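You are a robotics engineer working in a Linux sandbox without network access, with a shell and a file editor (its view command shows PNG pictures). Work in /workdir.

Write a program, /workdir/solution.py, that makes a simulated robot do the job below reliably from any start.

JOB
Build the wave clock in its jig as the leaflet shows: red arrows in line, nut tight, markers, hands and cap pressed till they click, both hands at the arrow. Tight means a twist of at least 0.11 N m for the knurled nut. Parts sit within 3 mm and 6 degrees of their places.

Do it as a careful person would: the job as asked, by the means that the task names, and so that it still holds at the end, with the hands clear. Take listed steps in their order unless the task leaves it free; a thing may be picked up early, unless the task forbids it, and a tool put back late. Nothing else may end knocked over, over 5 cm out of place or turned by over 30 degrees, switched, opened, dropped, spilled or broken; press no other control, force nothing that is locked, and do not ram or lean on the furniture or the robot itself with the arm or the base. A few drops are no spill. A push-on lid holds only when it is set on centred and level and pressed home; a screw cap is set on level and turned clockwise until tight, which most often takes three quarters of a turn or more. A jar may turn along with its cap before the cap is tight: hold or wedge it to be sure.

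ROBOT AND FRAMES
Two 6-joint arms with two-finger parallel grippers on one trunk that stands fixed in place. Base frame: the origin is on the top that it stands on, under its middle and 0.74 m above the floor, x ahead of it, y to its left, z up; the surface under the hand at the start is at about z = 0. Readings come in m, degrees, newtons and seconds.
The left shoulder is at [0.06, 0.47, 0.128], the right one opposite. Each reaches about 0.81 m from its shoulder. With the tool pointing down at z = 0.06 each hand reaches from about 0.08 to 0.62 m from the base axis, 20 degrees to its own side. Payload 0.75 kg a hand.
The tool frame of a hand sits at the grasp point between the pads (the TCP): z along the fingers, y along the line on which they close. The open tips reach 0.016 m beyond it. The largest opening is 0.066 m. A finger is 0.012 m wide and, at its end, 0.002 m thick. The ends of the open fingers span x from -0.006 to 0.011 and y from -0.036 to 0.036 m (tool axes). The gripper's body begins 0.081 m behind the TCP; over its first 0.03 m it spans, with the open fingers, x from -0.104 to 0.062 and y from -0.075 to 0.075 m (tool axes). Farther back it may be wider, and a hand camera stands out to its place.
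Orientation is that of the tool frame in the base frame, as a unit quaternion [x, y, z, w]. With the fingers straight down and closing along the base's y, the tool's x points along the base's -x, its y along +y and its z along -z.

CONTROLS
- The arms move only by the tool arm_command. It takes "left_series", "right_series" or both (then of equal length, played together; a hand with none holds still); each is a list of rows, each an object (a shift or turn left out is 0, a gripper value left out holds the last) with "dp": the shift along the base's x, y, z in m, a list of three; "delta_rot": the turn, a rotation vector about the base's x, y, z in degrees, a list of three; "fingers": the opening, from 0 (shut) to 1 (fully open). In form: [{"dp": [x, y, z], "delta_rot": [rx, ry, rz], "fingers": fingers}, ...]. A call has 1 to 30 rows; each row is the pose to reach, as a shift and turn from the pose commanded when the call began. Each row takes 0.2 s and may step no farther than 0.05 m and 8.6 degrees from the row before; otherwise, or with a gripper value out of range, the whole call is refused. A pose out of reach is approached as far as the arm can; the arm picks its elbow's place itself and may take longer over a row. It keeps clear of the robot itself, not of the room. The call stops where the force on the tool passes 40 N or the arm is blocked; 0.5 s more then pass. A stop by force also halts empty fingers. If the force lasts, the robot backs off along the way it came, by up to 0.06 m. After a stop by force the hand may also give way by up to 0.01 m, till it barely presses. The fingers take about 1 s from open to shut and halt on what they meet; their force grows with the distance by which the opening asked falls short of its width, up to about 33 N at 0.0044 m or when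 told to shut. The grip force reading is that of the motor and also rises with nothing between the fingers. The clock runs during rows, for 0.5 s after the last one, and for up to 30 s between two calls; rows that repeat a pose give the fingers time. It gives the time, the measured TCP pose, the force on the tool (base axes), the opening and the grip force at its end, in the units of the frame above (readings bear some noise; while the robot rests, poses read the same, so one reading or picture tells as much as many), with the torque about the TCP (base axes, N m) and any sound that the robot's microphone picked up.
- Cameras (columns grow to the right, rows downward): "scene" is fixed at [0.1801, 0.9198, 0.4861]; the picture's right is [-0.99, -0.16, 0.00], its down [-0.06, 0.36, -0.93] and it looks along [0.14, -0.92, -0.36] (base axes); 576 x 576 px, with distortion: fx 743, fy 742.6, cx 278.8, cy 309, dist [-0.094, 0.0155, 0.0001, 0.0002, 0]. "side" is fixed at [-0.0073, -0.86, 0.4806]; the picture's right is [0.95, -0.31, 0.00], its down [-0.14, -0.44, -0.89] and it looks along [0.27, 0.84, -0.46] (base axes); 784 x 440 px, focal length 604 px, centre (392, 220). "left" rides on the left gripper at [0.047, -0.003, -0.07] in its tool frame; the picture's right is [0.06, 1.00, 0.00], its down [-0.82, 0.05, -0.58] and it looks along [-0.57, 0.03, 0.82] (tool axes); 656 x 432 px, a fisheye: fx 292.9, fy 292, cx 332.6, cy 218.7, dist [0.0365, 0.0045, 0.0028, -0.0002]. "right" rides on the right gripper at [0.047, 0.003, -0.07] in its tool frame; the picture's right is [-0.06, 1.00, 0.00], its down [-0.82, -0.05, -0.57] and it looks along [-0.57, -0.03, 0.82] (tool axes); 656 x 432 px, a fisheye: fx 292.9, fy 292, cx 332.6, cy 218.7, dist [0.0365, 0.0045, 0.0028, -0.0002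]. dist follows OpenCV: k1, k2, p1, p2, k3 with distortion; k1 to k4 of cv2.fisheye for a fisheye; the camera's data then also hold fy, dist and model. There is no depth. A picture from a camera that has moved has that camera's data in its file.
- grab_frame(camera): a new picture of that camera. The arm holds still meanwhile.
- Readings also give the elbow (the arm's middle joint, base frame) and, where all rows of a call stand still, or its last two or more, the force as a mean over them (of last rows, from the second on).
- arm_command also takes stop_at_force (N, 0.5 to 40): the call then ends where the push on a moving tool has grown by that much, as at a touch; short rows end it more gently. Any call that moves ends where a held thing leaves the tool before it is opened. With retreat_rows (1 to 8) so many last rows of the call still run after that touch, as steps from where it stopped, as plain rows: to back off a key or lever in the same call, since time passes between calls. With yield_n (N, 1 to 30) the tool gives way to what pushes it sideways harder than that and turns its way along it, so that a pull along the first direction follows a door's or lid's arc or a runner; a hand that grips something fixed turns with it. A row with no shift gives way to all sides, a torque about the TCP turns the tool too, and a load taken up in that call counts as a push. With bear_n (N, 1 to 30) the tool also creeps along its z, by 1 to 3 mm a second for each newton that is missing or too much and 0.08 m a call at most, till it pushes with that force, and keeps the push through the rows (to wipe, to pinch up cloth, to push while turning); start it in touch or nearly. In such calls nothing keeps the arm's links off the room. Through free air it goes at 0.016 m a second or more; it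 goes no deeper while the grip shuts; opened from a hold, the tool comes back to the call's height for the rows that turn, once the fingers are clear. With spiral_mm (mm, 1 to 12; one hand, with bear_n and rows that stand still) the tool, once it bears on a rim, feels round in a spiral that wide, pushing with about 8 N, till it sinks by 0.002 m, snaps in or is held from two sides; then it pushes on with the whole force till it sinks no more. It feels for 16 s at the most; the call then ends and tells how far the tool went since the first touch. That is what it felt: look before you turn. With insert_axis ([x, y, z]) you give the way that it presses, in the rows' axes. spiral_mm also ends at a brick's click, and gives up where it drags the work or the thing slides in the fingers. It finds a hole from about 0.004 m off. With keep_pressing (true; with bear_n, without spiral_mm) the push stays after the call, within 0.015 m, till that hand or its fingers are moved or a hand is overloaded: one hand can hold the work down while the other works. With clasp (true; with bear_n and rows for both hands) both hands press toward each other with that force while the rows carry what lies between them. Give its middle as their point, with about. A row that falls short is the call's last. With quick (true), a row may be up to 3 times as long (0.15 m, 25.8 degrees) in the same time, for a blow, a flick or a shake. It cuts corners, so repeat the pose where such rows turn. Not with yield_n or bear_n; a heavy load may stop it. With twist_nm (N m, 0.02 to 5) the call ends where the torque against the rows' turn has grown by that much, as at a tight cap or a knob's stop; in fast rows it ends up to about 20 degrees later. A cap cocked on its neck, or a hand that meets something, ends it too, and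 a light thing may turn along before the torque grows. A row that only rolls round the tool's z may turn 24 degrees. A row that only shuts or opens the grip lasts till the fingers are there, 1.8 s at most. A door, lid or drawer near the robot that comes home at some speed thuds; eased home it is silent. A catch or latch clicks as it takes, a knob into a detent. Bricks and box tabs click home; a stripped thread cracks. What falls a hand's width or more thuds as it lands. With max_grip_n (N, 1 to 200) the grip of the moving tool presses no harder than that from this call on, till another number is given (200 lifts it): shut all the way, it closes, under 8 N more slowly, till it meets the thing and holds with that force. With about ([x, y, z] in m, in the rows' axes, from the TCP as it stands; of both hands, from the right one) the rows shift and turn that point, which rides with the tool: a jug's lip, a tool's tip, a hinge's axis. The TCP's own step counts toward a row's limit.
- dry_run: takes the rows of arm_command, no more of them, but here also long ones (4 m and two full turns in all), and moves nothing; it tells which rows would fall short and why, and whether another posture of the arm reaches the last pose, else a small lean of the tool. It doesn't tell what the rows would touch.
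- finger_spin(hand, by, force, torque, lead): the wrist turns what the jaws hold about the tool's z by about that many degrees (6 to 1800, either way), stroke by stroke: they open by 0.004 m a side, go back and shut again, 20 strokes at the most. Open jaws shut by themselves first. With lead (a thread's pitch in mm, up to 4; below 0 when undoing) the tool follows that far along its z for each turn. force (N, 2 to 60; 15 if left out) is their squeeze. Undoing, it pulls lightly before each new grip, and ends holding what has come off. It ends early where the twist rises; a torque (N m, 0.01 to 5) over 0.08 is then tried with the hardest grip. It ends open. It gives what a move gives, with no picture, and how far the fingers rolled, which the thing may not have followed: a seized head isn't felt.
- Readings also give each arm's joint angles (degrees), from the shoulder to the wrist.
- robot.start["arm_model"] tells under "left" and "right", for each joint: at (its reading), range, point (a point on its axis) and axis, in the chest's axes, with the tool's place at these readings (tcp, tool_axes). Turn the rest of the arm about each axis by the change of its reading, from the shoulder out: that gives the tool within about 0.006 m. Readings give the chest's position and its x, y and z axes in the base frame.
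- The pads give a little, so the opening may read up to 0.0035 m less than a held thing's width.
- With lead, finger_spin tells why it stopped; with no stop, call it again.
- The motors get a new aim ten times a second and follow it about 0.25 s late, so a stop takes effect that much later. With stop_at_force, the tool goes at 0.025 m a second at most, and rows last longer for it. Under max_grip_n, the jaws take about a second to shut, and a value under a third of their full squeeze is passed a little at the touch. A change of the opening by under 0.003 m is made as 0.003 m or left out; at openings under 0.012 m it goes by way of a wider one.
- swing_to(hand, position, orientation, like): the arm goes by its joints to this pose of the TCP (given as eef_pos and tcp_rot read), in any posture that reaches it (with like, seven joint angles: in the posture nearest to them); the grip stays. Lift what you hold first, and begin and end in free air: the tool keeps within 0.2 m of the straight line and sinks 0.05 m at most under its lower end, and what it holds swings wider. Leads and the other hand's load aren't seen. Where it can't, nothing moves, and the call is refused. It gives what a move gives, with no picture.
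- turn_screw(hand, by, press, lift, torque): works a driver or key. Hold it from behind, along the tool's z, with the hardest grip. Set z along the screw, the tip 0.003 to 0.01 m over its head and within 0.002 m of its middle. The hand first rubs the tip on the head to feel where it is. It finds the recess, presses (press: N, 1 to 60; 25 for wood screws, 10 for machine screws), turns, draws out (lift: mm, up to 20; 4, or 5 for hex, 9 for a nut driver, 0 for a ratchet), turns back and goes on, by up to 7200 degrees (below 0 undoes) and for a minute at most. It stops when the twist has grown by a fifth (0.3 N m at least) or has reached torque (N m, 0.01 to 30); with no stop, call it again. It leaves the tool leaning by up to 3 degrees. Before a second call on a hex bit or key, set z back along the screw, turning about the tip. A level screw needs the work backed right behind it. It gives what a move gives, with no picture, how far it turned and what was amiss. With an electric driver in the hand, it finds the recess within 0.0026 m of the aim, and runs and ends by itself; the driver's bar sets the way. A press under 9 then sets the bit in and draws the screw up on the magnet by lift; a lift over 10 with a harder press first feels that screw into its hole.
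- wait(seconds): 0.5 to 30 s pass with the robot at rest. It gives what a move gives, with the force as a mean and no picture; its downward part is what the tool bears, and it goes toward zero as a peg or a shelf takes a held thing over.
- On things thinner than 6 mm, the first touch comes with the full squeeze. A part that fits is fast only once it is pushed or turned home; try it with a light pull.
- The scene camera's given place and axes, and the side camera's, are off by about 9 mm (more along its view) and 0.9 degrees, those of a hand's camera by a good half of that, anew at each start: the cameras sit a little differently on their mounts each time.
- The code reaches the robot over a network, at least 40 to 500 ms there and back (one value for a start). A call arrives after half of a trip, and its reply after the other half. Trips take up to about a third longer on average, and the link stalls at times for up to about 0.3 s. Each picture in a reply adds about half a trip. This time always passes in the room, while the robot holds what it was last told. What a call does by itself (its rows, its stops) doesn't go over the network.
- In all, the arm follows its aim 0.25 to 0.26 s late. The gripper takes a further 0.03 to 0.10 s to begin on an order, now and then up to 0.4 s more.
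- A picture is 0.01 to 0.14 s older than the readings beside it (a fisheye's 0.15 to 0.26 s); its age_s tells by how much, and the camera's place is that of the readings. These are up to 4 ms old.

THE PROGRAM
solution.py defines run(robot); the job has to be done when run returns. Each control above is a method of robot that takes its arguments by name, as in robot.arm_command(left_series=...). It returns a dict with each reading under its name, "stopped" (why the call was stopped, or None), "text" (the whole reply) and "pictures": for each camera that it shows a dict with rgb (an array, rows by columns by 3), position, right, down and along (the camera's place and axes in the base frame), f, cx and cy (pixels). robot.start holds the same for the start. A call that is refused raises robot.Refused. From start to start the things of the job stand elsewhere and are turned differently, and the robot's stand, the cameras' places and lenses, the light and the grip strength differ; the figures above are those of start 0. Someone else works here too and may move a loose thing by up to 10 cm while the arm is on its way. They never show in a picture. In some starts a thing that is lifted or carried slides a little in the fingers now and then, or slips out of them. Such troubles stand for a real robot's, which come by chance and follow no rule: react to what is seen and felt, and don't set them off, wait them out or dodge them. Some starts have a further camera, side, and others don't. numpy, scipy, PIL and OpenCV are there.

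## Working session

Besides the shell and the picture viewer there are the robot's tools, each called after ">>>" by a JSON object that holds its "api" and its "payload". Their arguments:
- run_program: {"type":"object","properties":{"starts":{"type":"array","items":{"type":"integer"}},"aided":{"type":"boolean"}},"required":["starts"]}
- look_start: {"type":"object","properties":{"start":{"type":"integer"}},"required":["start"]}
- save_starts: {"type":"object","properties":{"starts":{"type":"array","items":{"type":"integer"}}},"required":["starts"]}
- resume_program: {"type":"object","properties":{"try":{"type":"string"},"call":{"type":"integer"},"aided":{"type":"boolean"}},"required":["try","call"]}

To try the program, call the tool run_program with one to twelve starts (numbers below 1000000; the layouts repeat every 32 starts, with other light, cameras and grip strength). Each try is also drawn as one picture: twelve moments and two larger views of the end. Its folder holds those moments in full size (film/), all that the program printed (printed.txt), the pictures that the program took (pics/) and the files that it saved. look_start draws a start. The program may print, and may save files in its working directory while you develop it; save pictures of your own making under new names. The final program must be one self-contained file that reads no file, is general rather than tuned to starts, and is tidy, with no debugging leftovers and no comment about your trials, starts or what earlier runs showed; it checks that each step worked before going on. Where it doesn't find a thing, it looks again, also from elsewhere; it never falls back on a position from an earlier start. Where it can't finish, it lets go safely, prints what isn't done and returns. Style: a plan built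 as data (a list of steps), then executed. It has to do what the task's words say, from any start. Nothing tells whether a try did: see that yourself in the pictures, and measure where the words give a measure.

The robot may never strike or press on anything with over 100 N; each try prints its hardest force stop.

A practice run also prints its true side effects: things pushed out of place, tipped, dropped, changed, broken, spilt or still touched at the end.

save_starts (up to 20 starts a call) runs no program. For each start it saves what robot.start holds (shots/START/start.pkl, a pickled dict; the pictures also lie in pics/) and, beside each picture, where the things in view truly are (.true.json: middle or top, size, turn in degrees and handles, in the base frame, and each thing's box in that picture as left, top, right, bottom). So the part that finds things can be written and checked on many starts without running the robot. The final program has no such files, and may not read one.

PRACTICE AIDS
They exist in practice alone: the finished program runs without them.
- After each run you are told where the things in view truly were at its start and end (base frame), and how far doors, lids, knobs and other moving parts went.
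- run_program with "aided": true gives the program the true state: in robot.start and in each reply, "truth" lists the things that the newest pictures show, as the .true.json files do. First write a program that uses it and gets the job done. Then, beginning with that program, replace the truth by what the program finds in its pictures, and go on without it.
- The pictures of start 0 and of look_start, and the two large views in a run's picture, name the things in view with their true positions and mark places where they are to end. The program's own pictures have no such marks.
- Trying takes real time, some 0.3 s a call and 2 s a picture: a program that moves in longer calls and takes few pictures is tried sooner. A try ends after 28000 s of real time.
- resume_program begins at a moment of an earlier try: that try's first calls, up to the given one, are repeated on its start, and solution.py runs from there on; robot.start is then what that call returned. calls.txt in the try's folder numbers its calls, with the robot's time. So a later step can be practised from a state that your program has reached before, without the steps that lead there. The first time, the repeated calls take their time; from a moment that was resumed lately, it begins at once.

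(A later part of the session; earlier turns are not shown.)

```bash
cd /workdir; cat src/k_job.py
```

```text
# ---------------------------------------------------------------- the job

MOVEMENT_TOP, SHOULDER_TOP, PIN_TOP = (POCKET_FLOOR + z for z in (0.016, 0.032, 0.0545))
FACE = POST_TOP + DIAL_THICKNESS
DIAL = Kind('dial', 'steel', DIAL_THICKNESS, DIAL_THICKNESS, [drum(2000 * DIAL_RADIUS, -6, 0)[k::4] for k in range(4)])
DIAL_LEAN, POCKET_PLAY = 6.5, 1.4
# The dial's rim is gripped at one of so many places, a notch apart.
NOTCHES, NOTCH = 72, 5.0
PRESSES = (12, 20, 26, 31)
NUT_SEAT, NUT_TWIST = FACE + BRASS.height, 0.22
SEATS, CAP_DOME = {HOUR: 0.0637, MINUTE: 0.0722, CAP: 0.0801}, 0.003
# A push-fit part that has sunk to less than this above its seat has found its way in.
ENTRIES = {LARGE: 0.0043, SMALL: 0.0043, HOUR: 0.0065, MINUTE: 0.0063, CAP: 0.004}
# Where it is set down, one try after the other: millimetres from its seat towards the arm's shoulder, and across that.
PECKS = ((0.7, 0), (0.2, 0), (1.3, 0), (0.7, 0), (1.2, 0.4), (1.2, -0.4))
MARKER_ORDER = (12, 3, 6, 9, 1, 2, 4, 5, 7, 8, 10, 11)
ASKEW, ATTEMPTS = 6, 6


def drawn_back(tool):
    return tool.shifted(-0.048 * unit(tool.R[:, 2] * [1, 1, 0]))


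class Job(Handler):
    """The leaflet's steps. Each raises Setback unless it has seen or felt that it worked."""
    clock_base = 'jig'

    def fitted(self, kind):
        return next(part for part in self.parts if part.kind is kind and part.fitted)

    def on_shaft(self, z):
        """The pose on the shaft at a height, facing the arrows."""
        base, jig = self.places[self.clock_base], self.places['jig']
        return level([*(base if self.clock_base == 'dial' else self.fitted(MOVEMENT).pose).p[:2], z], jig.yaw + wrap(base.yaw - jig.yaw) / 2)

    def fetch_for_shaft(self, kind, z):
        return self.fetch(kind, self.clock_base, self.places[self.clock_base].inverse() @ self.on_shaft(z))

    def record(self, part, pose):
        part.pose, part.fitted = pose, True
        self.parts.append(part)

    def take_in_bench(self):
        self.survey(KIT, self.scenes())

    def fit_movement(self):
        """Dips one corner into the pocket, slides it against the walls and lays the movement flat."""
        arm = self.fetch(MOVEMENT, 'jig', level(Z * (POCKET_FLOOR + 0.0015)))
        self.deliver(arm, 0.025)
        part, held, seat = arm.load.part, arm.load.held, self.places['jig'] @ level(Z * POCKET_FLOOR)
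        corner = np.array([-0.028, -0.028 * SENSE[arm.side], 0])
        inward = seat.R @ unit(-corner)

        def tool(tipped, inset):
            return seat.turned(np.cross(inward, Z) * 5.5 * tipped, seat(corner)).shifted(inward * inset + Z * 0.0005) @ held.inverse()

        for _ in range(3):
            arm.settle(tool(1, 0.004).shifted(Z * 0.011), 0.0008, 0.003)
            arm.go(tool(1, 0.004), step=0.003, free=False)
            arm.follow([arm.yielding(tool(1, 0.004 - 0.0065 * k), -k * (inward + Z), held(corner)) for k in (0.25, 0.5, 0.75, 1, 1)], free=False)
            arm.follow([arm.yielding(tool(1 - k, -0.002), -0.6 * inward - (1 + 3 * k) * Z, held.p) for k in (0.2, 0.4, 0.6, 0.8, 1, 1)], free=False)
            if (arm.pose @ held).p[2] < POCKET_FLOOR + 0.004:
                break
            arm.go(arm.pose.shifted(Z * 0.012), step=0.006, free=False)
            self.deliver(arm, 0.025)
            held, seat = arm.load.held, self.places['jig'] @ level(Z * POCKET_FLOOR)
        else:
            raise Setback('the movement does not go into the pocket')
        arm.go(arm.pose, free=False)
        self.let_go(arm, 0.04)
        part.pose = seat
        self.parts.append(part)
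        views = list(map(self.view, self.close_views(seat(Z * 0.02), 0.18, arm)))
        fits = [fit_part(SHAFT, seat.shifted(Z * lift), (2, 2, 3, 3, 3, 0.01), views) for lift in (0, 0.005)]
        part.pose = max(fits, key=lambda fit: fit.count).pose
        if max(fit.support for fit in fits) < 0.5 or abs(part.pose.p[2] - POCKET_FLOOR) > 0.002 or part.pose.tilt > 2.5:
            raise Setback('the movement does not lie flat in the pocket')
        part.pose, part.fitted = fit_part(SHAFT, level([*part.pose.p[:2], POCKET_FLOOR], seat.yaw), (1, 1, 0.5, 0.01, 0.01, 0.01), views, 0.002).pose, True

    def thread(self, kind, z):
        """Lowers a part over the shaft to the height z and lets go of it there."""
        arm = self.fetch_for_shaft(kind, z)
        part, tool = arm.load.part, self.deliver(arm, PIN_TOP + 0.014 - z)
        arm.settle(tool.shifted(Z * (PIN_TOP + 0.005 - z)), 0.0006, 0.0015)
        arm.go(tool.shifted(Z * 0.004), step=0.005, free=False)
        arm.lower(tool, 0.004)
        self.check_grip(arm)
        if arm.pose.p[2] - tool.p[2] > 0.004:
            raise Setback(f'the {kind.name} does not go over the shaft')
        self.let_go(arm, 0.015)
        self.record(part, self.on_shaft(z))

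    def tamp(self, kind, seat):
        """Presses a washer down round the shaft, which also tells how high it sits."""
        washer = self.fitted(kind)
        washer.pose = self.on_shaft(seat)
        if self.press(washer.pose(Z * kind.height), 0.013, [8], 0.014, [self.fitted(MOVEMENT)]) > 0.004:
            raise Setback(f'the {kind.name} does not sit on its seat')

    def clear_jig(self):
        """Takes away the loose parts that the dial would cover."""
        jig = self.places['jig'].p
        self.take_stock(list(self.looks(self.right, jig, 0.24, 4 if any(map(self.missing, KIT)) else 2, VIEWS, 20)), jig, DIAL_RADIUS + 0.04)
        for _ in range(10):
            for arm in self.arms.values():
                if arm.load:
                    self.set_down(arm)
            covered = [part for part in self.loose() if norm((part.middle - jig)[:2]) < DIAL_RADIUS + 0.025]
            if not covered:
                return
            if self.inspect(covered[0]):
                self.restage(covered[0])
        raise Setback('the jig could not be cleared')

    def dial_seat(self):
        """Where the dial is laid: a little clockwise of the arrow, since the nut will turn the movement that way by its play in the pocket."""
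        return self.on_shaft(FACE).turned(-Z * POCKET_PLAY)

    def dial_over_seat(self, held, height):
        """The left tool's pose that holds the dial at a height over its seat, its far side leaning down."""
        seat = self.dial_seat()
        tool = seat @ held.inverse()
        return tool.turned(np.cross(Z, unit(tool.R[:, 2])) * DIAL_LEAN, seat.p).shifted(Z * height)

    def dial_carry(self, tool, held):
        """The tool poses that carry the dial from its stand to above its seat."""
        start, end = tool.shifted(Z * 0.08) @ held, self.dial_over_seat(held, 0.06) @ held
        return [start.towards(end, part) @ held.inverse() for part in (0, 0.25, 0.5, 0.75, 1)]

    def room_along(self, poses, low):
        """How much room the open left hand has on its way through these poses. Nearness to a joint's end or to the arm's own foot counts too."""
        arm, hand = self.left, hand_points(FULL_OPENING)
        if not all(map(arm.reaches, poses)):
            return -1.0
        q = np.array([arm.joints(pose) for pose in poses])
        if np.abs(np.diff(q, axis=0)).max() > 55:
            return -1.0
        room = min((q[:, 2].min() - 30) / 1000, (np.abs(q[:, 4]).min() - 10) / 700, (JOINT_RANGE[:, 1] - q).min() / 400, (q - JOINT_RANGE[:, 0]).min() / 400)
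        for pose, joints in zip(poses, q):
            if room > 0:
                tool, points, _ = forward('left', joints)
                from_foot = norm((np.vstack([points[3], tool(hand)]) - SHOULDER['left'])[:, :2])
                room = min(room, from_foot[0] - 0.153, from_foot.min() - 0.133, self.headroom(arm, pose) - 0.008,
                           gap(low, pose(hand)), gap(low, *limb_balls(self.cal, 'left', joints)))
        return room

    def rim_grips(self):
        """For each way of pinching the dial's rim, and notch by notch round it: the left tool's pose, the dial's pose in it, and the room here and at the jig."""
        dial, low = self.places['dial'], self.solids(['dial'])[1:]
        for skew, roll in itertools.product((0, 15, -15, 30, -30, 45, -45), (90, -90)):
            first = Pose(dial.p + 0.092 * X + Z * 0.0205, attitude(180 + skew, 80, roll))
            tools = [first.turned(Z * NOTCH * k, dial.p) for k in range(NOTCHES)]
            helds = [tool.inverse() @ dial.shifted(Z * 0.0235).turned(unit(np.cross(Z, tool.R[:, 2])) * 10, tool.p) for tool in tools]
            ends = [self.dial_over_seat(held, 0.011) for held in helds]
            here = [self.room_along([tool, drawn_back(tool)], [solid for solid in low if solid is not self.stand]) for tool in tools]
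            there = [self.room_along([end, drawn_back(end)], low) for end in ends]
            yield tools, helds, np.minimum(here, 0.016) - abs(skew) / 15000, np.minimum(there, 0.016) - abs(skew) / 15000

    def best_carry(self, grips, notches):
        """The room, the tool's pose and the dial's pose in it for the best way to the jig once the dial has been turned by so many notches."""
        low, rim, best = self.solids(['dial'])[1:], np.vstack(DIAL.solids), (0.0, None, None)
        options = [(min(here[k], there[(k - notches) % NOTCHES]), tools[k], helds[(k - notches) % NOTCHES]) for tools, helds, here, there in grips for k in range(NOTCHES)]
        for room, tool, held in sorted(options, key=lambda option: -option[0]):
            if room <= best[0]:
                break
            poses = self.dial_carry(tool, held)
            room = min(room, self.room_along(poses, low), *(gap(self.tall_solids(), (pose @ held)(rim)) for pose in poses))
            if room > best[0]:
                best = room, tool, held
        return best

    def plan_dial_move(self):
        """The left tool's pose at the dial's rim, the dial's pose in it, and by how much to turn the dial where it lies; 0 if it can go to the jig as it is."""
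        grips, best, wanted = list(self.rim_grips()), (-1.0, None), 0
        for notches in sorted(range(-NOTCHES // 2, NOTCHES // 2), key=abs):
            toll = 0.003 * bool(notches) + 0.0002 * abs(notches)
            if 0.012 - toll > best[0]:
                room, tool, held = self.best_carry(grips, notches)
                if tool and min(room, 0.012) - toll > best[0]:
                    best, wanted = (min(room, 0.012) - toll, (tool, held, 0)), notches
        if wanted:
            best = (0.0, None)
            for (tools, helds, here, _), k, count in itertools.product(grips, range(NOTCHES), range(1, abs(wanted) + 1)):
                room = here.take(k + np.sign(wanted) * np.arange(count + 1), mode='wrap').min()
                if room > 0 and min(room, 0.012) * count ** 0.5 > best[0]:
                    best = min(room, 0.012) * count ** 0.5, (tools[k], helds[k], np.sign(wanted) * count * NOTCH)
        if not best[1]:
            raise Setback('the left hand finds no way to take the dial to the jig')
        return best[1]

    def pinch_dial(self, tool, held):
        """Slides the open left hand over the dial's rim and shuts it, which lifts that side."""
        arm, dial = self.left, self.places['dial']
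        self.travel(arm, drawn_back(tool).shifted(Z * 0.03), opening=FULL_OPENING, rest=STILL)
        seen = fit_shape(dial_shape, dial, (2, 2, 0.3, 0.1, 0.1, 1.5), [self.view(arm.look())])
        if seen.support < 0.25 or norm(seen.pose.p - dial.p) > 0.006:
            raise Setback('the dial is no longer where it was seen')
        arm.settle(drawn_back(tool), 0.001, 0.0015)
        arm.go(tool, step=0.01, free=False)
        arm.fingers(0, 8, max_grip_n=200)
        if not 0.003 < arm.width < 0.009:
            self.release_dial(dial)
            raise Setback('the dial was not gripped')
        arm.load, arm.doubt = Load(Part(DIAL, self.places.pop('dial')), held, 'jig', Pose(), origin=tool), 1.0

    def take_dial(self):
        """Takes the dial to above the jig. Where the wrist cannot turn it far enough on the way, it is first turned on its stand."""
        arm = self.left
        for _ in range(6):
            if self.refit('dial', self.close_views(self.places['dial'].p, 0.2, arm)) < SEEN:
                self.find_again('dial')
            dial, (tool, held, angle) = self.places['dial'], self.plan_dial_move()
            self.pinch_dial(tool, held)
            if not angle:
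                return arm.go(*self.dial_carry(tool, held), step=0.02)
            arc = [tool.turned(Z * angle * part, dial.p) for part in (0, 0.5, 1)]
            try:
                arm.go(*(pose.shifted(Z * 0.02) for pose in arc), step=0.01)
                arm.settle(arc[-1].shifted(Z * 0.02), 0.0015, 0.003)
                arm.go(arc[-1], step=0.005, free=False)
            finally:
                self.release_dial(level(dial.p, (arm.pose @ held).yaw))
        raise Setback('the dial could not be turned on its stand')

    def release_dial(self, pose):
        """Lowers the dial's near rim on the opening finger, so that it comes to lie at the pose, and draws the hand back."""
        arm = self.left
        for opening in (0.012, 0.024, 0.038, 0.052, FULL_OPENING):
            arm.fingers(opening, 2)
        arm.load, self.places['dial'] = None, pose
        arm.go(drawn_back(arm.pose), step=0.01, free=False)

    def sight_dial(self, starts, pictures, reach):
        """The dial's pose, level or not, as the pictures show it near the first of these poses that fits."""
        shape, views = partial(dial_shape, centre=False), list(map(self.view, pictures))
        for start in starts:
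            fit = fit_shape(shape, fit_shape(shape, start, (6, 6, 6, 3, 3, 4), views, reach).pose, (2, 2, 2, 1, 1, 3), views, 0.004)
            if fit.support > 0.5:
                return fit.pose
        raise Setback('the dial is not where it should be')

    def lay_dial(self):
        """The left hand holds the dial by its rim; the right camera guides it over the shaft and on to the posts."""
        left, right, load = self.left, self.right, self.left.load
        left.settle(self.dial_over_seat(load.held, 0.06), 0.003, 0.003)
        self.check_grip(left)
        in_the_way = [pillar(centre - Z * 0.08, 0.12, 0.16) for centre in (*limb_balls(self.cal, 'left', left.q)[0], left.pose(-Z * 0.06))]
        viewpoints = self.viewpoints(right, self.on_shaft(PIN_TOP).p, 0.21, [(pitch, roll, 0) for pitch in (0, 12, -12, 24) for roll in (0, 60, -60)])
        viewpoint = next((pose for pose in viewpoints if gap(in_the_way, pose(hand_points(FULL_OPENING))) > 0.01 and pose.p[2] > 0.16), None)
        if viewpoint is None:
            raise Setback('the right camera cannot watch the dial')
        right.go(right.pose.shifted(Z * max(0, viewpoint.p[2] - right.pose.p[2])), viewpoint, rest=STILL)
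        for height, within in ((0.06, 0.01), (0.042, 0.001), (0.0165, 0.0005)):
            for _ in range(6):
                left.go(self.dial_over_seat(load.held, height), step=0.007, rest=STILL, free=height > 0.02)
                swivels = [(left.pose @ load.held).turned(Z * angle, left.pose(PINCH)) for angle in (0, 7, -7, 14, -14, 21, -21, 28, -28)]
< truncated lines 259-273 >
...2], FACE], seen.yaw)
        return abs(seen.p[2] - FACE) < 0.002 and seen.tilt < 1.5 and abs(wrap(seen.yaw - seat.yaw)) < 3

    def fit_dial(self):
        if not self.left.load and 'dial' not in self.places:
            raise Setback('the dial has been dropped')
        if not self.dial_is_home():
            if not self.left.load:
                self.take_dial()
            self.lay_dial()
            if not self.dial_is_home():
                raise Setback('the dial does not lie right on its posts')
        self.clock_base = 'dial'
        self.fitted(MOVEMENT).pose = self.on_shaft(POCKET_FLOOR)

    def see(self, kind, seat, arm=None):
        """How a part that should have this pose on the dial shows in close views."""
        pictures = self.close_views(seat.p, 0.17 if kind in POINTED else 0.15, arm)
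        self.refit('dial', pictures)
        starts = [seat.shifted(Z * lift).turned(Z * yaw) for lift in (-0.003, 0, 0.003, 0.007) for yaw in (range(-49, 50, 7) if kind in POINTED else (0,))]
        return best_fit(kind, starts, (1.5, 1.5, 3, 1, 1, 4 if kind in POINTED else 0.01), list(map(self.view, pictures)))

    def nut_holds(self, arm):
        """Turns the gripped nut on by small steps; tells whether it took the full twist twice running."""
        twists = []
        while len(twists) < 3 or (len(twists) < 12 and max(twists[-2:]) > 0.08):
            arm.send([arm.command.turned(arm.command.R[:, 2] * roll, arm.command(PINCH)) for roll in (1.5, 3, 3, 3, 3)])
            twists.append(arm.twist)
            if len(twists) > 1 and min(twists[-2:]) > NUT_TWIST:
                return True
        return False

    def tighten_nut(self):
        """Runs the nut down stroke by stroke, bearing on it so that the clock stays still, until it takes the twist."""
        nut, arm = self.fitted(NUT), self.left
        self.refit('dial', self.close_views(nut.pose.p, 0.15, arm))
        nut.pose = self.on_shaft(nut.pose.p[2])
        yaw, opening = bearing(nut.pose.p - SHOULDER['left']), opening_for(NUT)

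        def tool(roll, push=0):
            R = attitude(yaw, 0, roll)
            return arm.yielding(Pose([*nut.pose.p[:2], max(nut.pose.p[2] + 0.0015, NUT_SEAT + 0.0022)] - R @ PINCH, R), -Z * push, PINCH)

        for _ in range(24):
            if norm(arm.pose(PINCH) - nut.pose.p) > 0.02:
                self.travel(arm, tool(-120).shifted(Z * 0.03), opening=opening)
                arm.settle(tool(-120).shifted(Z * 0.012), 0.001, 0.002)
            else:
                arm.go(arm.pose.shifted(Z * 0.005), tool(-120).shifted(Z * 0.005), step=0.005)
            arm.go(tool(-120), step=0.004)
            arm.settle(tool(-120), 0.001, 0.001, 4)
            arm.fingers(0, 4, max_grip_n=200)
            arm.follow([tool(-120, 6)], free=False)
            arm.follow([tool(roll, 6) for roll in np.linspace(-112, 88, 26)] + [tool(88, 4)], free=False, twist_nm=0.07)
            tight, width = (arm.cut_short or arm.twist > 0.1) and self.nut_holds(arm), arm.width
            arm.follow([arm.pose], opening, free=False)
            if abs(width - NUT.width) > 0.004:
                raise Setback('the fingers have lost the nut')
            nut.pose.p[2] = max(NUT_SEAT, nut.pose.p[2] - 0.00045)
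            if tight:
                break
        else:
            raise Setback('the nut does not get tight')
        arm.go(arm.pose.shifted(Z * 0.035), step=0.01, free=False)
        if min(nut.pose.p[2], self.see(NUT, nut.pose, arm).pose.p[2]) > NUT_SEAT + 0.002:
            raise Setback('the nut has stuck before it was down on its washer')
        nut.pose = self.on_shaft(NUT_SEAT)
        self.check_arrows()

    def check_arrows(self):
        if abs(wrap(self.places['dial'].yaw - self.places['jig'].yaw)) > ASKEW:
            raise Setback('the red arrows are not in line')

    def miss(self, arm):
        """How far the load is from its goal."""
        return (arm.pose @ arm.load.held).p - (self.places[arm.load.base] @ arm.load.goal).p

    def rub(self, arm, tool, inward, number):
        """Rubs a clock hand to and fro, row by row, over the step on which it hangs. The thinner spindle in its bore keeps it from straying."""
        across = np.cross(Z, inward)
        fast, slow = (3 * inward, 0.8 * across) if number % 3 == 2 else (3 * across, 2.2 * inward)
        forces = [fast * np.sin(3 * np.pi * part) + slow * part * (-1) ** number - 3.5 * Z for part in np.linspace(-1, 1, 25)]
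        arm.follow([arm.yielding(tool, force, arm.load.held.p) for force in [-2 * Z, *forces, -3.5 * Z]], free=False)

    def feel_for_seat(self, arm, clear):
        """Sets the load down lightly, from the height clear above its goal, until it sinks in; in the end it also feels round."""
        kind, clicks = arm.load.part.kind, sum(self.clicks)
        entry, inward = ENTRIES[kind], unit((SHOULDER[arm.side] - self.aim(arm).p) * [1, 1, 0])
        for number, (inset, offset) in enumerate(PECKS):
            tool = self.aim(arm).shifted((inset * inward + offset * np.cross(Z, inward)) * MM)
            low = tool.shifted(Z * (entry - 0.0015))
            if number:
                arm.go(Pose([*arm.pose.p[:2], tool.p[2] + clear], tool.R), step=0.003, free=False)
            arm.settle(tool.shifted(Z * clear), 0.0004, 0.0012)
            arm.follow((arm.way(arm.pose, low, 0.002) or []) + [arm.yielding(low, -Z * force, arm.load.held.p) for force in (1, 2)], free=False)
            for count in range(6 if kind in HANDS else 0):
                if entry < self.miss(arm)[2] < entry + 0.0045:
                    self.rub(arm, tool.shifted(Z * entry), inward, count)
            if kind not in HANDS and number > 3 and self.miss(arm)[2] > entry:
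                arm.send([arm.command] * 5, bear_n=10, spiral_mm=3 if kind.peg else 2, insert_axis=[0, 0, -1])
            self.check_grip(arm)
            if sum(self.clicks) > clicks or self.miss(arm)[2] < entry:
                return
        raise Setback(f'the {kind.name} does not find its way in')

    def push_in(self, arm, clear):
        """Finds the load's way in and pushes it home, or as far as the grip will bear."""
        load, tool, clicks = arm.load, self.aim(arm), sum(self.clicks)
        self.feel_for_seat(arm, clear)
        if sum(self.clicks) == clicks and norm(self.miss(arm)[:2]) < 0.004:
            self.bear(arm, Pose([*arm.pose.p[:2], tool.p[2]], tool.R), load.held.p, PRESSES, tool.p[2] + 0.0002)
            arm.push(Pose(arm.pose.p, tool.R), (8, 5, 3, 3), load.held.p)
        if sum(self.clicks) == clicks:
            self.measure_load(arm, arm.look())
            if self.miss(arm)[2] > ENTRIES[load.part.kind] + 0.0007 or norm(self.miss(arm)[:2]) > 0.0045:
                raise Setback(f'the {load.part.kind.name} has not gone in')
        self.let_go(arm)
        self.record(load.part, self.places[load.base] @ load.goal)

    def push_fits(self):
        return [part for part in self.parts if part.fitted and part.kind in PUSH_FITS]

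    def press_home(self):
        """Presses on the push-fit parts with the fingertips, the latest first, until there has been a click for each.

        A part that neither clicks nor is felt at its proper height counts as loose again.
        """
        parts = self.push_fits()
        for part in parts[::-1]:
            if sum(self.clicks) < len(parts) and (part.kind.peg or part is parts[-1]):
                if not part.kind.peg:
                    self.sight_on_shaft(part.kind, ENTRIES[part.kind])
                height = self.press(part.pose(Z * (part.kind.height + CAP_DOME * (part.kind is CAP))), 0.006 * (part.kind in HANDS), PRESSES)
                if sum(self.clicks) < len(parts) and abs(height) > 0.0015:
                    part.pose, part.fitted = part.pose.shifted(Z * max(height, 0)), False
                    raise Setback(f'the {part.kind.name} has not clicked home')
        if sum(self.clicks) < len(parts):
            print('All parts are felt to be home, though one was not heard to click.')
        self.clicks[:] = [len(parts)]

    def vacant(self, kind, seat):
        return not any(part.fitted and part.kind is kind and norm(part.pose.p - seat.p) < 0.01 for part in self.parts)

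    def fit_markers(self, hours):
        """Sees to it that there is a marker clicked in at each of these hours."""
        for hour in hours:
            kind, seat = SMALL if hour % 3 else LARGE, level(dial_hole(hour))
            if self.vacant(kind, self.places['dial'] @ seat):
                arm = self.fetch(kind, 'dial', seat)
                self.deliver(arm, 0.02)
                self.push_in(arm, kind.peg + 0.003)
        self.press_home()

    def sight_on_shaft(self, kind, highest):
        """Sees that a hand or the cap sits on the shaft, at most so far above its seat, and points right. Else, if it has not clicked, it counts as loose."""
        part, seat = self.fitted(kind), self.on_shaft(SEATS[kind])
        seen = self.see(kind, seat)
        miss, askew = seen.pose.p - seat.p, abs(wrap(seen.pose.yaw - seat.yaw)) * (kind in HANDS)
        loose = sum(self.clicks) < len(self.push_fits())
        if seen.support < 0.3 or norm(miss[:2]) > 0.003 or miss[2] > highest or askew > ASKEW - 2 * loose:
            if loose:
                part.pose, part.fitted = seen.pose, False
            raise Setback(f'the {kind.name} is not seen on its spindle, pointing right')

    def fit_on_shaft(self, kind):
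        """Presses a hand or the cap on to its spindle."""
        seat = SEATS[kind]
        self.fit_markers(MARKER_ORDER)
        if self.vacant(kind, self.on_shaft(seat)):
            arm = self.fetch_for_shaft(kind, seat)
            self.deliver(arm, PIN_TOP + 0.014 - seat)
            self.push_in(arm, PIN_TOP + 0.004 - seat)
        self.press_home()
        self.sight_on_shaft(kind, 0.0025)

    def check_clock(self):
        """Looks the finished clock over."""
        pictures = list(self.looks(self.left, self.on_shaft(FACE).p, 0.22, 3, CLOSE_VIEWS, 20))
        if self.refit('dial', pictures) < SEEN:
            raise Setback('the dial is not seen in its place')
        self.check_arrows()
        for part in (part for part in self.parts if part.kind in (MINUTE, CAP)):
            fit = fit_part(part.kind, part.pose, (1, 1, 1.5, 0.5, 0.5, 2), list(map(self.view, pictures)))
            if fit.support < 0.3 or norm(fit.pose.p - part.pose.p) > 0.003 or (part.kind is MINUTE and abs(wrap(fit.pose.yaw - self.places['dial'].yaw)) > ASKEW):
                raise Setback(f'the {part.kind.name} is not seen in its place')

    def back_off(self, arm):
        """Draws a hand away from what it may be touching; its load it keeps."""
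        if arm.load and arm.width < arm.load.part.kind.width - 0.005:
            arm.load = None
        if gap(self.solids(), arm.pose(hand_points(arm.width))) < 0.02:
            if not arm.load:
                arm.fingers(min(FULL_OPENING, arm.width + 0.011))
            arm.go(drawn_back(arm.pose) if arm.pose.tilt < 115 and not arm.load else arm.pose.shifted(Z * 0.03), step=0.008, free=False)

    def recover(self):
        """After a setback, brings both hands clear, gives up a grip that keeps failing and looks for whatever has got lost."""
        for arm in self.arms.values():
            with suppress(Setback):
                self.back_off(arm)
            if arm.load and arm.load.part.kind is not DIAL:
                arm.load.setbacks += 1
                if arm.load.setbacks > 1:
                    self.put_back(arm)
        lost = list(filter(self.missing, KIT))
        if lost and self.parts and not any(arm.load for arm in self.arms.values()):
            self.survey(lost)

    def put_back(self, arm):
        """Gets rid of the load: a push-fit part is laid aside, any other goes back to where it was taken from."""
        part, origin = arm.load.part, arm.load.origin
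        if part.kind is DIAL:
            arm.go(*self.dial_carry(origin, arm.load.held)[::-1], origin, step=0.015, free=False)
            self.release_dial(part.pose)
        elif part.kind in PUSH_FITS:
            self.measure_load(arm, arm.look())
            self.lay_aside(arm)
        else:
            self.travel(arm, origin.shifted(Z * 0.02))
            arm.settle(origin.shifted(Z * 0.008), 0.0007, 0.0015)
            arm.lower(origin, 0.002)
            self.let_go(arm)
            self.parts.append(part)

    def stand_down(self):
        """Lets go of everything and takes both arms away from the work."""
        for arm in sorted(self.arms.values(), key=lambda arm: bool(arm.load)):
            with suppress(Setback):
                self.back_off(arm)
                if arm.load:
                    self.put_back(arm)
                self.travel(arm, REST[arm.side], alone=False, opening=FULL_OPENING)

    def attempt(self, action):
        """Carries out one step, trying again after a setback; tells whether it worked."""
        for number in range(ATTEMPTS):
            try:
                if number:
                    self.recover()
                action()
                return True
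            except Setback as setback:
                print(f'Setback: {setback}.')
        return False

    def plan(self):
        """The steps, in the leaflet's order, each as a name and an action."""
        steps = [('cameras placed against the fingers', self.learn_fingers),
                 ('left arm calibrated', self.calibrate_left),
                 ('right arm calibrated', self.calibrate_right),
                 ('parts found', self.take_in_bench),
                 ('movement in the pocket', self.fit_movement),
                 ('rubber washer on the shaft', partial(self.thread, RUBBER, MOVEMENT_TOP + 0.006)),
                 ('rubber washer down', partial(self.tamp, RUBBER, MOVEMENT_TOP)),
                 ('room for the dial', self.clear_jig),
                 ('dial on the posts, arrows in line', self.fit_dial),
                 ('brass washer on the shaft', partial(self.thread, BRASS, FACE + 0.006)),
                 ('brass washer down', partial(self.tamp, BRASS, FACE)),
                 ('nut on the shaft', partial(self.thread, NUT, SHOULDER_TOP)),
                 ('nut tight', self.tighten_nut)]
        steps += [(f'marker clicked in at {hour}', partial(self.fit_markers, MARKER_ORDER[:k + 1])) for k, hour in enumerate(MARKER_ORDER)]
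        steps += [(f'{kind.name} clicked on', partial(self.fit_on_shaft, kind)) for kind in (HOUR, MINUTE, CAP)]
        return steps + [('clock looked over', self.check_clock)]


def run(robot):
    job = Job(robot)
    steps = job.plan()
    try:
        while steps and job.attempt(steps[0][1]):
            steps.pop(0)
    finally:
        job.stand_down()
    print('Not done: ' + '; '.join(name for name, _ in steps) + '.' if steps else 'The clock is built.')
```

```bash
cd /workdir/dev; cat zoom.py; cat lg.sh; python3 zoom.py 045_start149 250 70 160 2 162 165 167 169 172 180 558 560 562 610 612 614; ls -la /workdir/tmp/m.png
```

```text
# python zoom.py run x0 y0 size scale call ...
from sf import *
a=sys.argv[1:]; d=sorted(glob.glob(f'/workdir/runs/{a[0]}*'))[0]; x,y,n,s=map(int,a[1:5])
sheet([cv2.resize((255*(pic(d,int(c),'').rgb[y:y+n,x:x+n]/255)**0.6).astype(np.uint8),None,fx=s,fy=s,interpolation=cv2.INTER_CUBIC) for c in a[5:]],cols=1280//(n*s),labels=a[5:])
# sh lg.sh run [from-step [to-step]] : condensed log
f=$(ls -d /workdir/runs/$1*|head -1)/log.txt
awk -v a="STEP ${2:-0} " -v b="STEP ${3:-99} " 'index($0,a){f=1} index($0,b){f=0} f' $f | grep -v -E 'examine|DONE|board_shape' | sed -E "s/the (left|right) tool went since the first touch/went/; s/, 'stopped in row.*\] at / at /; s/stopped in row [0-9]+ \((left|right) hand\): //; s/; the commanded pose is now the measured one//; s/ cpu[0-9.]+//; s/ +/ /g; s/ marker//; s/gripyaw lean/lean/; s/, / /g" | cut -c1-${W:-170}
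-rw-r--r-- 1 agent agent 1376670 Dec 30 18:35 /workdir/tmp/m.png
```

View /workdir/tmp/m.png

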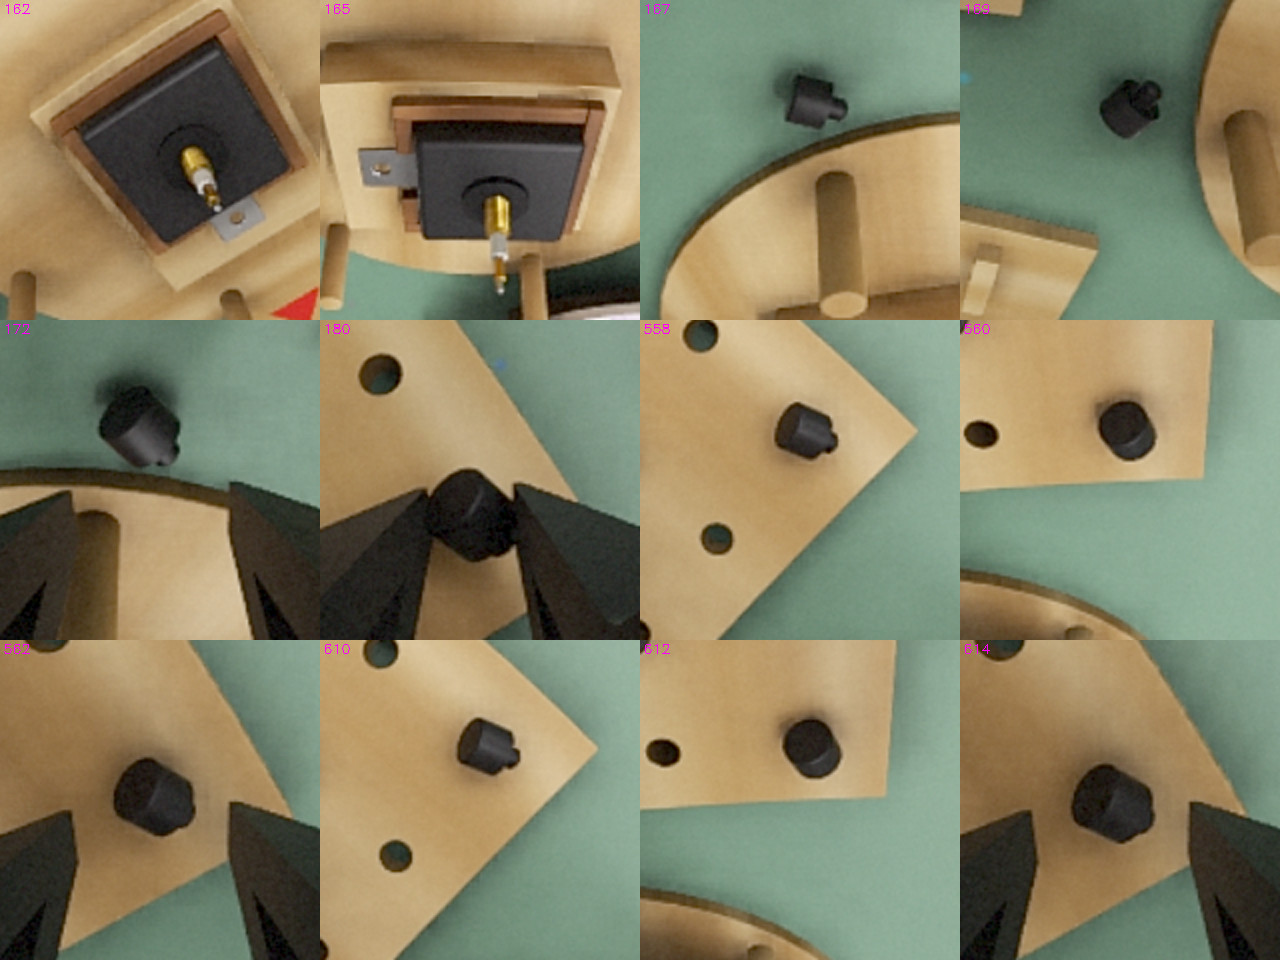

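```bash
cd /workdir/dev; W=200 sh lg.sh 045_start149 7 8 | head -90
```

```text
#160 STEP 7 room for the dial
#169 plan_move small [373.8 -78.4 5.3] yaw-63.8 tilt53.0 right lean 23/30 depth 3.5 to rack [251.4 -131.6 13.5] yaw60.1 tilt0.0 q [ 41. 33. 86. 28. 59. -91.] [60. 37. 78. 2. 96. -4.]
#172 fit take small d [0.6 -0.1 -0.0] [-0. -0. 0.] sup 0.32/19 -> [374.4 -78.5 5.3] yaw-63.8 tilt53.0
#178 take w 0.014
#180 fit measure_load small d [0.0 -0.0 5.1] [ 0. -0.9 0. ] sup 0.47/17 -> [0.0 -0.0 5.1]
#184 let_go [252.2 -131.9 19.3] yaw60.2 tilt0.4 miss [0.7 -0.5 5.9]
```

```bash
cd /workdir/dev; ls; cat sf.py; cat tr.py
```

```text
__pycache__
an1.py
base.py
cal1.py
cal2.py
capz.py
capz2.py
col1.py
conv.py
driver.py
dry2.py
dv.py
dz.py
e1.py
ed.py
endp.py
endv.py
feas.py
fing.py
g10.py
g11.py
g3.py
g4.py
g5.py
g6.py
g7.py
g8.py
g9.py
geo1.py
hist.py
hm.py
hx.py
id1.py
id2.py
id3.py
ins.py
lag1.py
lastp.py
lay.py
lg.sh
lib.py
lib_old.py
mem.py
ms.py
ms2.py
nz.py
p1.py
p2.py
p3.py
p4.py
plan_all.py
plan_mv.py
pp.py
q1.py
q2.py
q3.py
q4.py
q5.py
q6.py
q7.py
q8.py
rp.py
s1.py
s2.py
s3.py
s4.py
sf.py
t1.py
t2.py
t3.py
tr.py
wy.py
x1.py
x_dry.py
x_dry2.py
zoom.py
# show fits: python sf.py run call[:who] ...
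from dv import *
import sys,glob,os
def load(run):
    d=sorted(glob.glob(f'/workdir/runs/{run}*'))[0]; return d,pickle.load(open(d+'/fits.pkl','rb'))[0]
class P: pass
def pic(d,call,side):
    calls=[int(l.split()[0]) for l in open(d+'/calls.txt') if 'grab_frame' in l]; files=sorted((f for f in glob.glob(d+'/pics/*.png') if '/000_' not in f),key=lambda f:int(f.split('/')[-1].split('_')[0]))
    p=P(); p.rgb=cv2.imread(files[calls.index(call)-len(calls)])[:,:,::-1].copy(); return p
def views(d,V,cal):
    out=[]
    for c,side,cam,width in V:
        p=Picture.__new__(Picture); p.rgb=pic(d,c,side).rgb; p.side,p.width,p.cal,p.layers,p.lens,p.call=side,width,cal,{},cam,c; out.append((p,cam))
    return out
if __name__=='__main__':
  ims=[];lab=[]
  for spec in sys.argv[1:]:
    run,call,*who=spec.split(':'); d,F=load(run)
    S=[f for f in F if f[0]==int(call) and (not who or who[0] in f[1] or who[0] in getattr(f[2],'name',''))]
    n,w,what,f,V=max(S,key=lambda f:f[3].count or f[3].support) if len(who)<2 else S[int(who[1])]
    for c,side,cam,width in V:
        p=pic(d,c,side)
        if isinstance(what,Kind): im=crop(p,cam,what,f.pose,*((149,1) if what in POINTED else (49,3)))
        else:
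            im=p.rgb
            for o,_ in what(f.pose.inverse()(cam.p)):
                for u in cam.project(f.pose(o.points)): cv2.circle(im,tuple(u.round().astype(int).tolist()),1,(255,0,255),-1)
            im=cv2.resize(im,(455,299),interpolation=cv2.INTER_AREA)
        ims.append(im); lab.append(f'{run} #{c} {w[:8]} {f.support:.2f}')
  sheet(ims,cols=4 if max(i.shape[1] for i in ims)<310 else 3,labels=lab)
# practice harness: tracing, checkpoints
import sys,time,pickle,os,traceback,inspect as _i
import lib
from lib import *
from hx import Rec,mm,note
import dv
np.set_printoptions(precision=3,suppress=True,linewidth=190)
PEEK=False; LOG=None; FITS=[]; RB=None; JOB=None
def log(*a): print(f'#{RB.n if RB else 0}',*a,file=LOG,flush=True)
def ps(p): return f'{mm(p.p)} yaw{p.yaw:.1f} tilt{p.tilt:.1f}'
def caller():
    f=sys._getframe(2)
    while f.f_code.co_name.startswith('<') or f.f_code.co_name in('tried','best_fit'): f=f.f_back
    return f.f_code.co_name
def install():
    fp,fs,look,nt=lib.fit_part,lib.fit_shape,Arm.look,Arm.note
    def keep(who,what,start,f,views):
        FITS.append((RB.n,who,what,f,[(p.call,p.side,c,p.width) for p,c in views]))
        log('  fit',who,getattr(what,'name',None) or getattr(what,'func',what).__name__,'d',mm(f.pose.p-start.p),turn_of(f.pose.R@start.R.T).round(1),'sup %.2f/%d'%(f.support,f.count),'->',ps(f.pose) if who!='measure_load' else mm(f.pose.p))
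    def fit_part(kind,start,sigma,views,reach=0.004):
        f=fp(kind,start,sigma,views,reach); who=caller()
        if who not in('examine','see','take','measure_load'): keep(who,kind,start,f,views)
        return f
    bf=lib.best_fit
    def best_fit(kind,starts,sigma,views,reach=0.004):
        f=bf(kind,starts,sigma,views,reach); who=caller()
        if who=='see': FITS.append((RB.n,who,kind,f,[(p.call,p.side,c,p.width) for p,c in views]))
        else: keep(who,kind,starts[0],f,views)
        return f
    lib.best_fit=best_fit
    def fit_shape(shape,start,sigma,views,reach=0.004):
        f=fs(shape,start,sigma,views,reach); keep(caller(),shape,start,f,views); return f
    lib.fit_part,lib.fit_shape=fit_part,fit_shape
    def look2(s): p=look(s); p.call=RB.n; return p
    Arm.look=look2
    def note2(s,reply,adrift=False):
        r=nt(s,reply,adrift); t=note(reply)
        if t or reply['stopped']: log('  NOTE',s.side,reply['stopped'],t,'at',mm(s.pose.p),'w',s.width)
        return r
    Arm.note=note2
    ex=Stock.examine
    def examine(s,k,pl,y,P,known=None):
        r=ex(s,k,pl,y,P,known)
        if r[1] and (r[0]>0.45 or known):
            FITS.append((RB.n,'examine',k,Fit(r[1],r[0],0),[(p.call,p.side,c,p.width) for p,c in s.best_views(P,k.middle(r[1]))]))
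            if len(P)<3: log('  examine',k.name,'%.2f'%r[0],ps(r[1]),'d',known and mm(r[1].p-known.p))
        return r
    Stock.examine=examine
    def wrapm(cls,name,fmt):
        m=getattr(cls,name)
        def w(s,*a,**k):
            t=time.process_time(); r=m(s,*a,**k); log(' ',name,fmt(s,r,*a,**k),'cpu%.1f'%(time.process_time()-t)); return r
        setattr(cls,name,w)
    def fm(s,r,part,base,goals,final=True,taken_as=None):
        if not r: return f'{part.kind.name} {ps(part.pose)} {base} NONE'
        arm,tool,l=r; g=s.places[base]@l.goal@l.held.inverse()
        return f'{part.kind.name} {ps(part.pose)} {arm.side}{" BALL" if taken_as else ""} gripyaw {(l.held.R[:,0].round(2)).tolist() if part.kind in HANDS else ""} lean {180-tool.tilt:.0f}/{180-g.tilt:.0f} depth {1000*(TIP-l.held(Z*part.kind.height/2)[2]):.1f} to {base} {ps(s.places[base]@l.goal)} q {arm.joints(tool).round()} {arm.joints(g).round()}'
    wrapm(Handler,'plan_move',fm)
    wrapm(Handler,'take',lambda s,r,arm,tool,l:f'w {arm.width}')
    wrapm(Handler,'press',lambda s,r,*a,**k:f'height {r*1000:.1f}')
    wrapm(Stock,'survey',lambda s,r,*a:str({k.name:s.missing(k) for k in KIT if s.missing(k)}))
    wrapm(Job,'plan_dial_move',lambda s,r:f'turn {r[2]} dial {ps(s.places["dial"])} q {s.left.joints(r[0]).round()} {s.left.joints(s.dial_over_seat(r[1],.011)).round()}')
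    def miss(tag,arm):
        if JOB and arm.load and arm.load.part.kind is not DIAL:
            t=JOB.aim(arm); log('   ',tag,mm(arm.pose.p-t.p),turn_of(arm.pose.R@t.R.T).round(1),'F',arm.force,'w',arm.width)
            if PEEK and arm.load.part.kind in HANDS:
                h=arm.load.held; JOB.measure_load(arm,arm.look()); log('    peek',tag,ps(arm.pose@arm.load.held)); arm.load.held=h
        else: log('   ',tag,'at',mm(arm.pose(PINCH)),'F',arm.force)
    pu,sd,fo,ru=Arm.push,Arm.send,Arm.follow,Job.rub
    def push(s,goal,forces,at): pu(s,goal,forces,at); miss('push%d'%forces[-1],s)
    def send(s,c,opening=None,**o):
        sd(s,c,opening,**o)
        if 'bear_n' in o: miss('spiral',s)
    def follow(s,*a,**k):
        r=fo(s,*a,**k); who=sys._getframe(1).f_code.co_name
        if who in('feel_for_seat','rub'): miss('peck' if who!='rub' else 'rub',s)
        return r
    Arm.push,Arm.send,Arm.follow=push,send,follow
    wrapm(Job,'see',lambda s,r,k,seat,*a:f'{k.name} d {mm(r.pose.p-seat.p)} {ps(r.pose)} sup {r.support:.2f}/{r.count} dial {ps(s.places["dial"])} jig yaw {s.places["jig"].yaw:.1f}')
    wrapm(Job,'nut_holds',lambda s,r,arm:f'{r} {arm.twist}')
    Job.recover=(lambda m:lambda s:(log('RECOVER'),m(s)))(Job.recover)
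    lib.print=lambda *a:(log('PRINT',*a),print(f'#{RB.n}',*a))
    lg=Handler.let_go
    def let_go(s,arm,*a):
        if arm.load: log('  let_go',ps(arm.pose@arm.load.held),'miss',mm(arm.pose.p-s.aim(arm).p))
        return lg(s,arm,*a)
    Handler.let_go=let_go
def save(job,name):
    pics=job.cal.pictures; job.cal.pictures=[] if name!=2 else pics
    for a in job.arms.values(): a.robot=None; a.reply={k:v for k,v in a.reply.items() if k!='pictures'}
    pickle.dump((RB.n,job),open(f'ck_{name}.pkl','wb')); job.cal.pictures=pics
    for a in job.arms.values(): a.robot=RB
def begin(robot,ck=None):
    global LOG,RB,JOB
    LOG=open('log.txt','w'); install()
    if ck:
        n,job=pickle.load(open(ck,'rb')); RB=Rec(robot,n)
        for a in job.arms.values(): a.robot=RB; a.read(robot.start); a.clicks=job.clicks
    else: RB=Rec(robot); job=Job(RB)
    JOB=job; return job
def end(job): job.cal.pictures=[]; pickle.dump((FITS,job.cal),open('fits.pkl','wb'))
def drive(robot,ck=None,only=range(99),hook=None):
    job=begin(robot,ck)
    try:
        if hook: hook(job)
        for k,(name,action) in enumerate(job.plan()):
            if k not in only: continue
            log('STEP',k,name); n=RB.n
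            if not job.attempt(action): print('gave up at',k,name); break
            if RB.n>n: save(job,k); log('DONE',k,'clock',max(job.right.reply['clock'],job.left.reply['clock']))
        else: print('all done, call',RB.n)
        job.stand_down()
    except Exception: print(traceback.format_exc()[-900:])
    finally: end(job)
```

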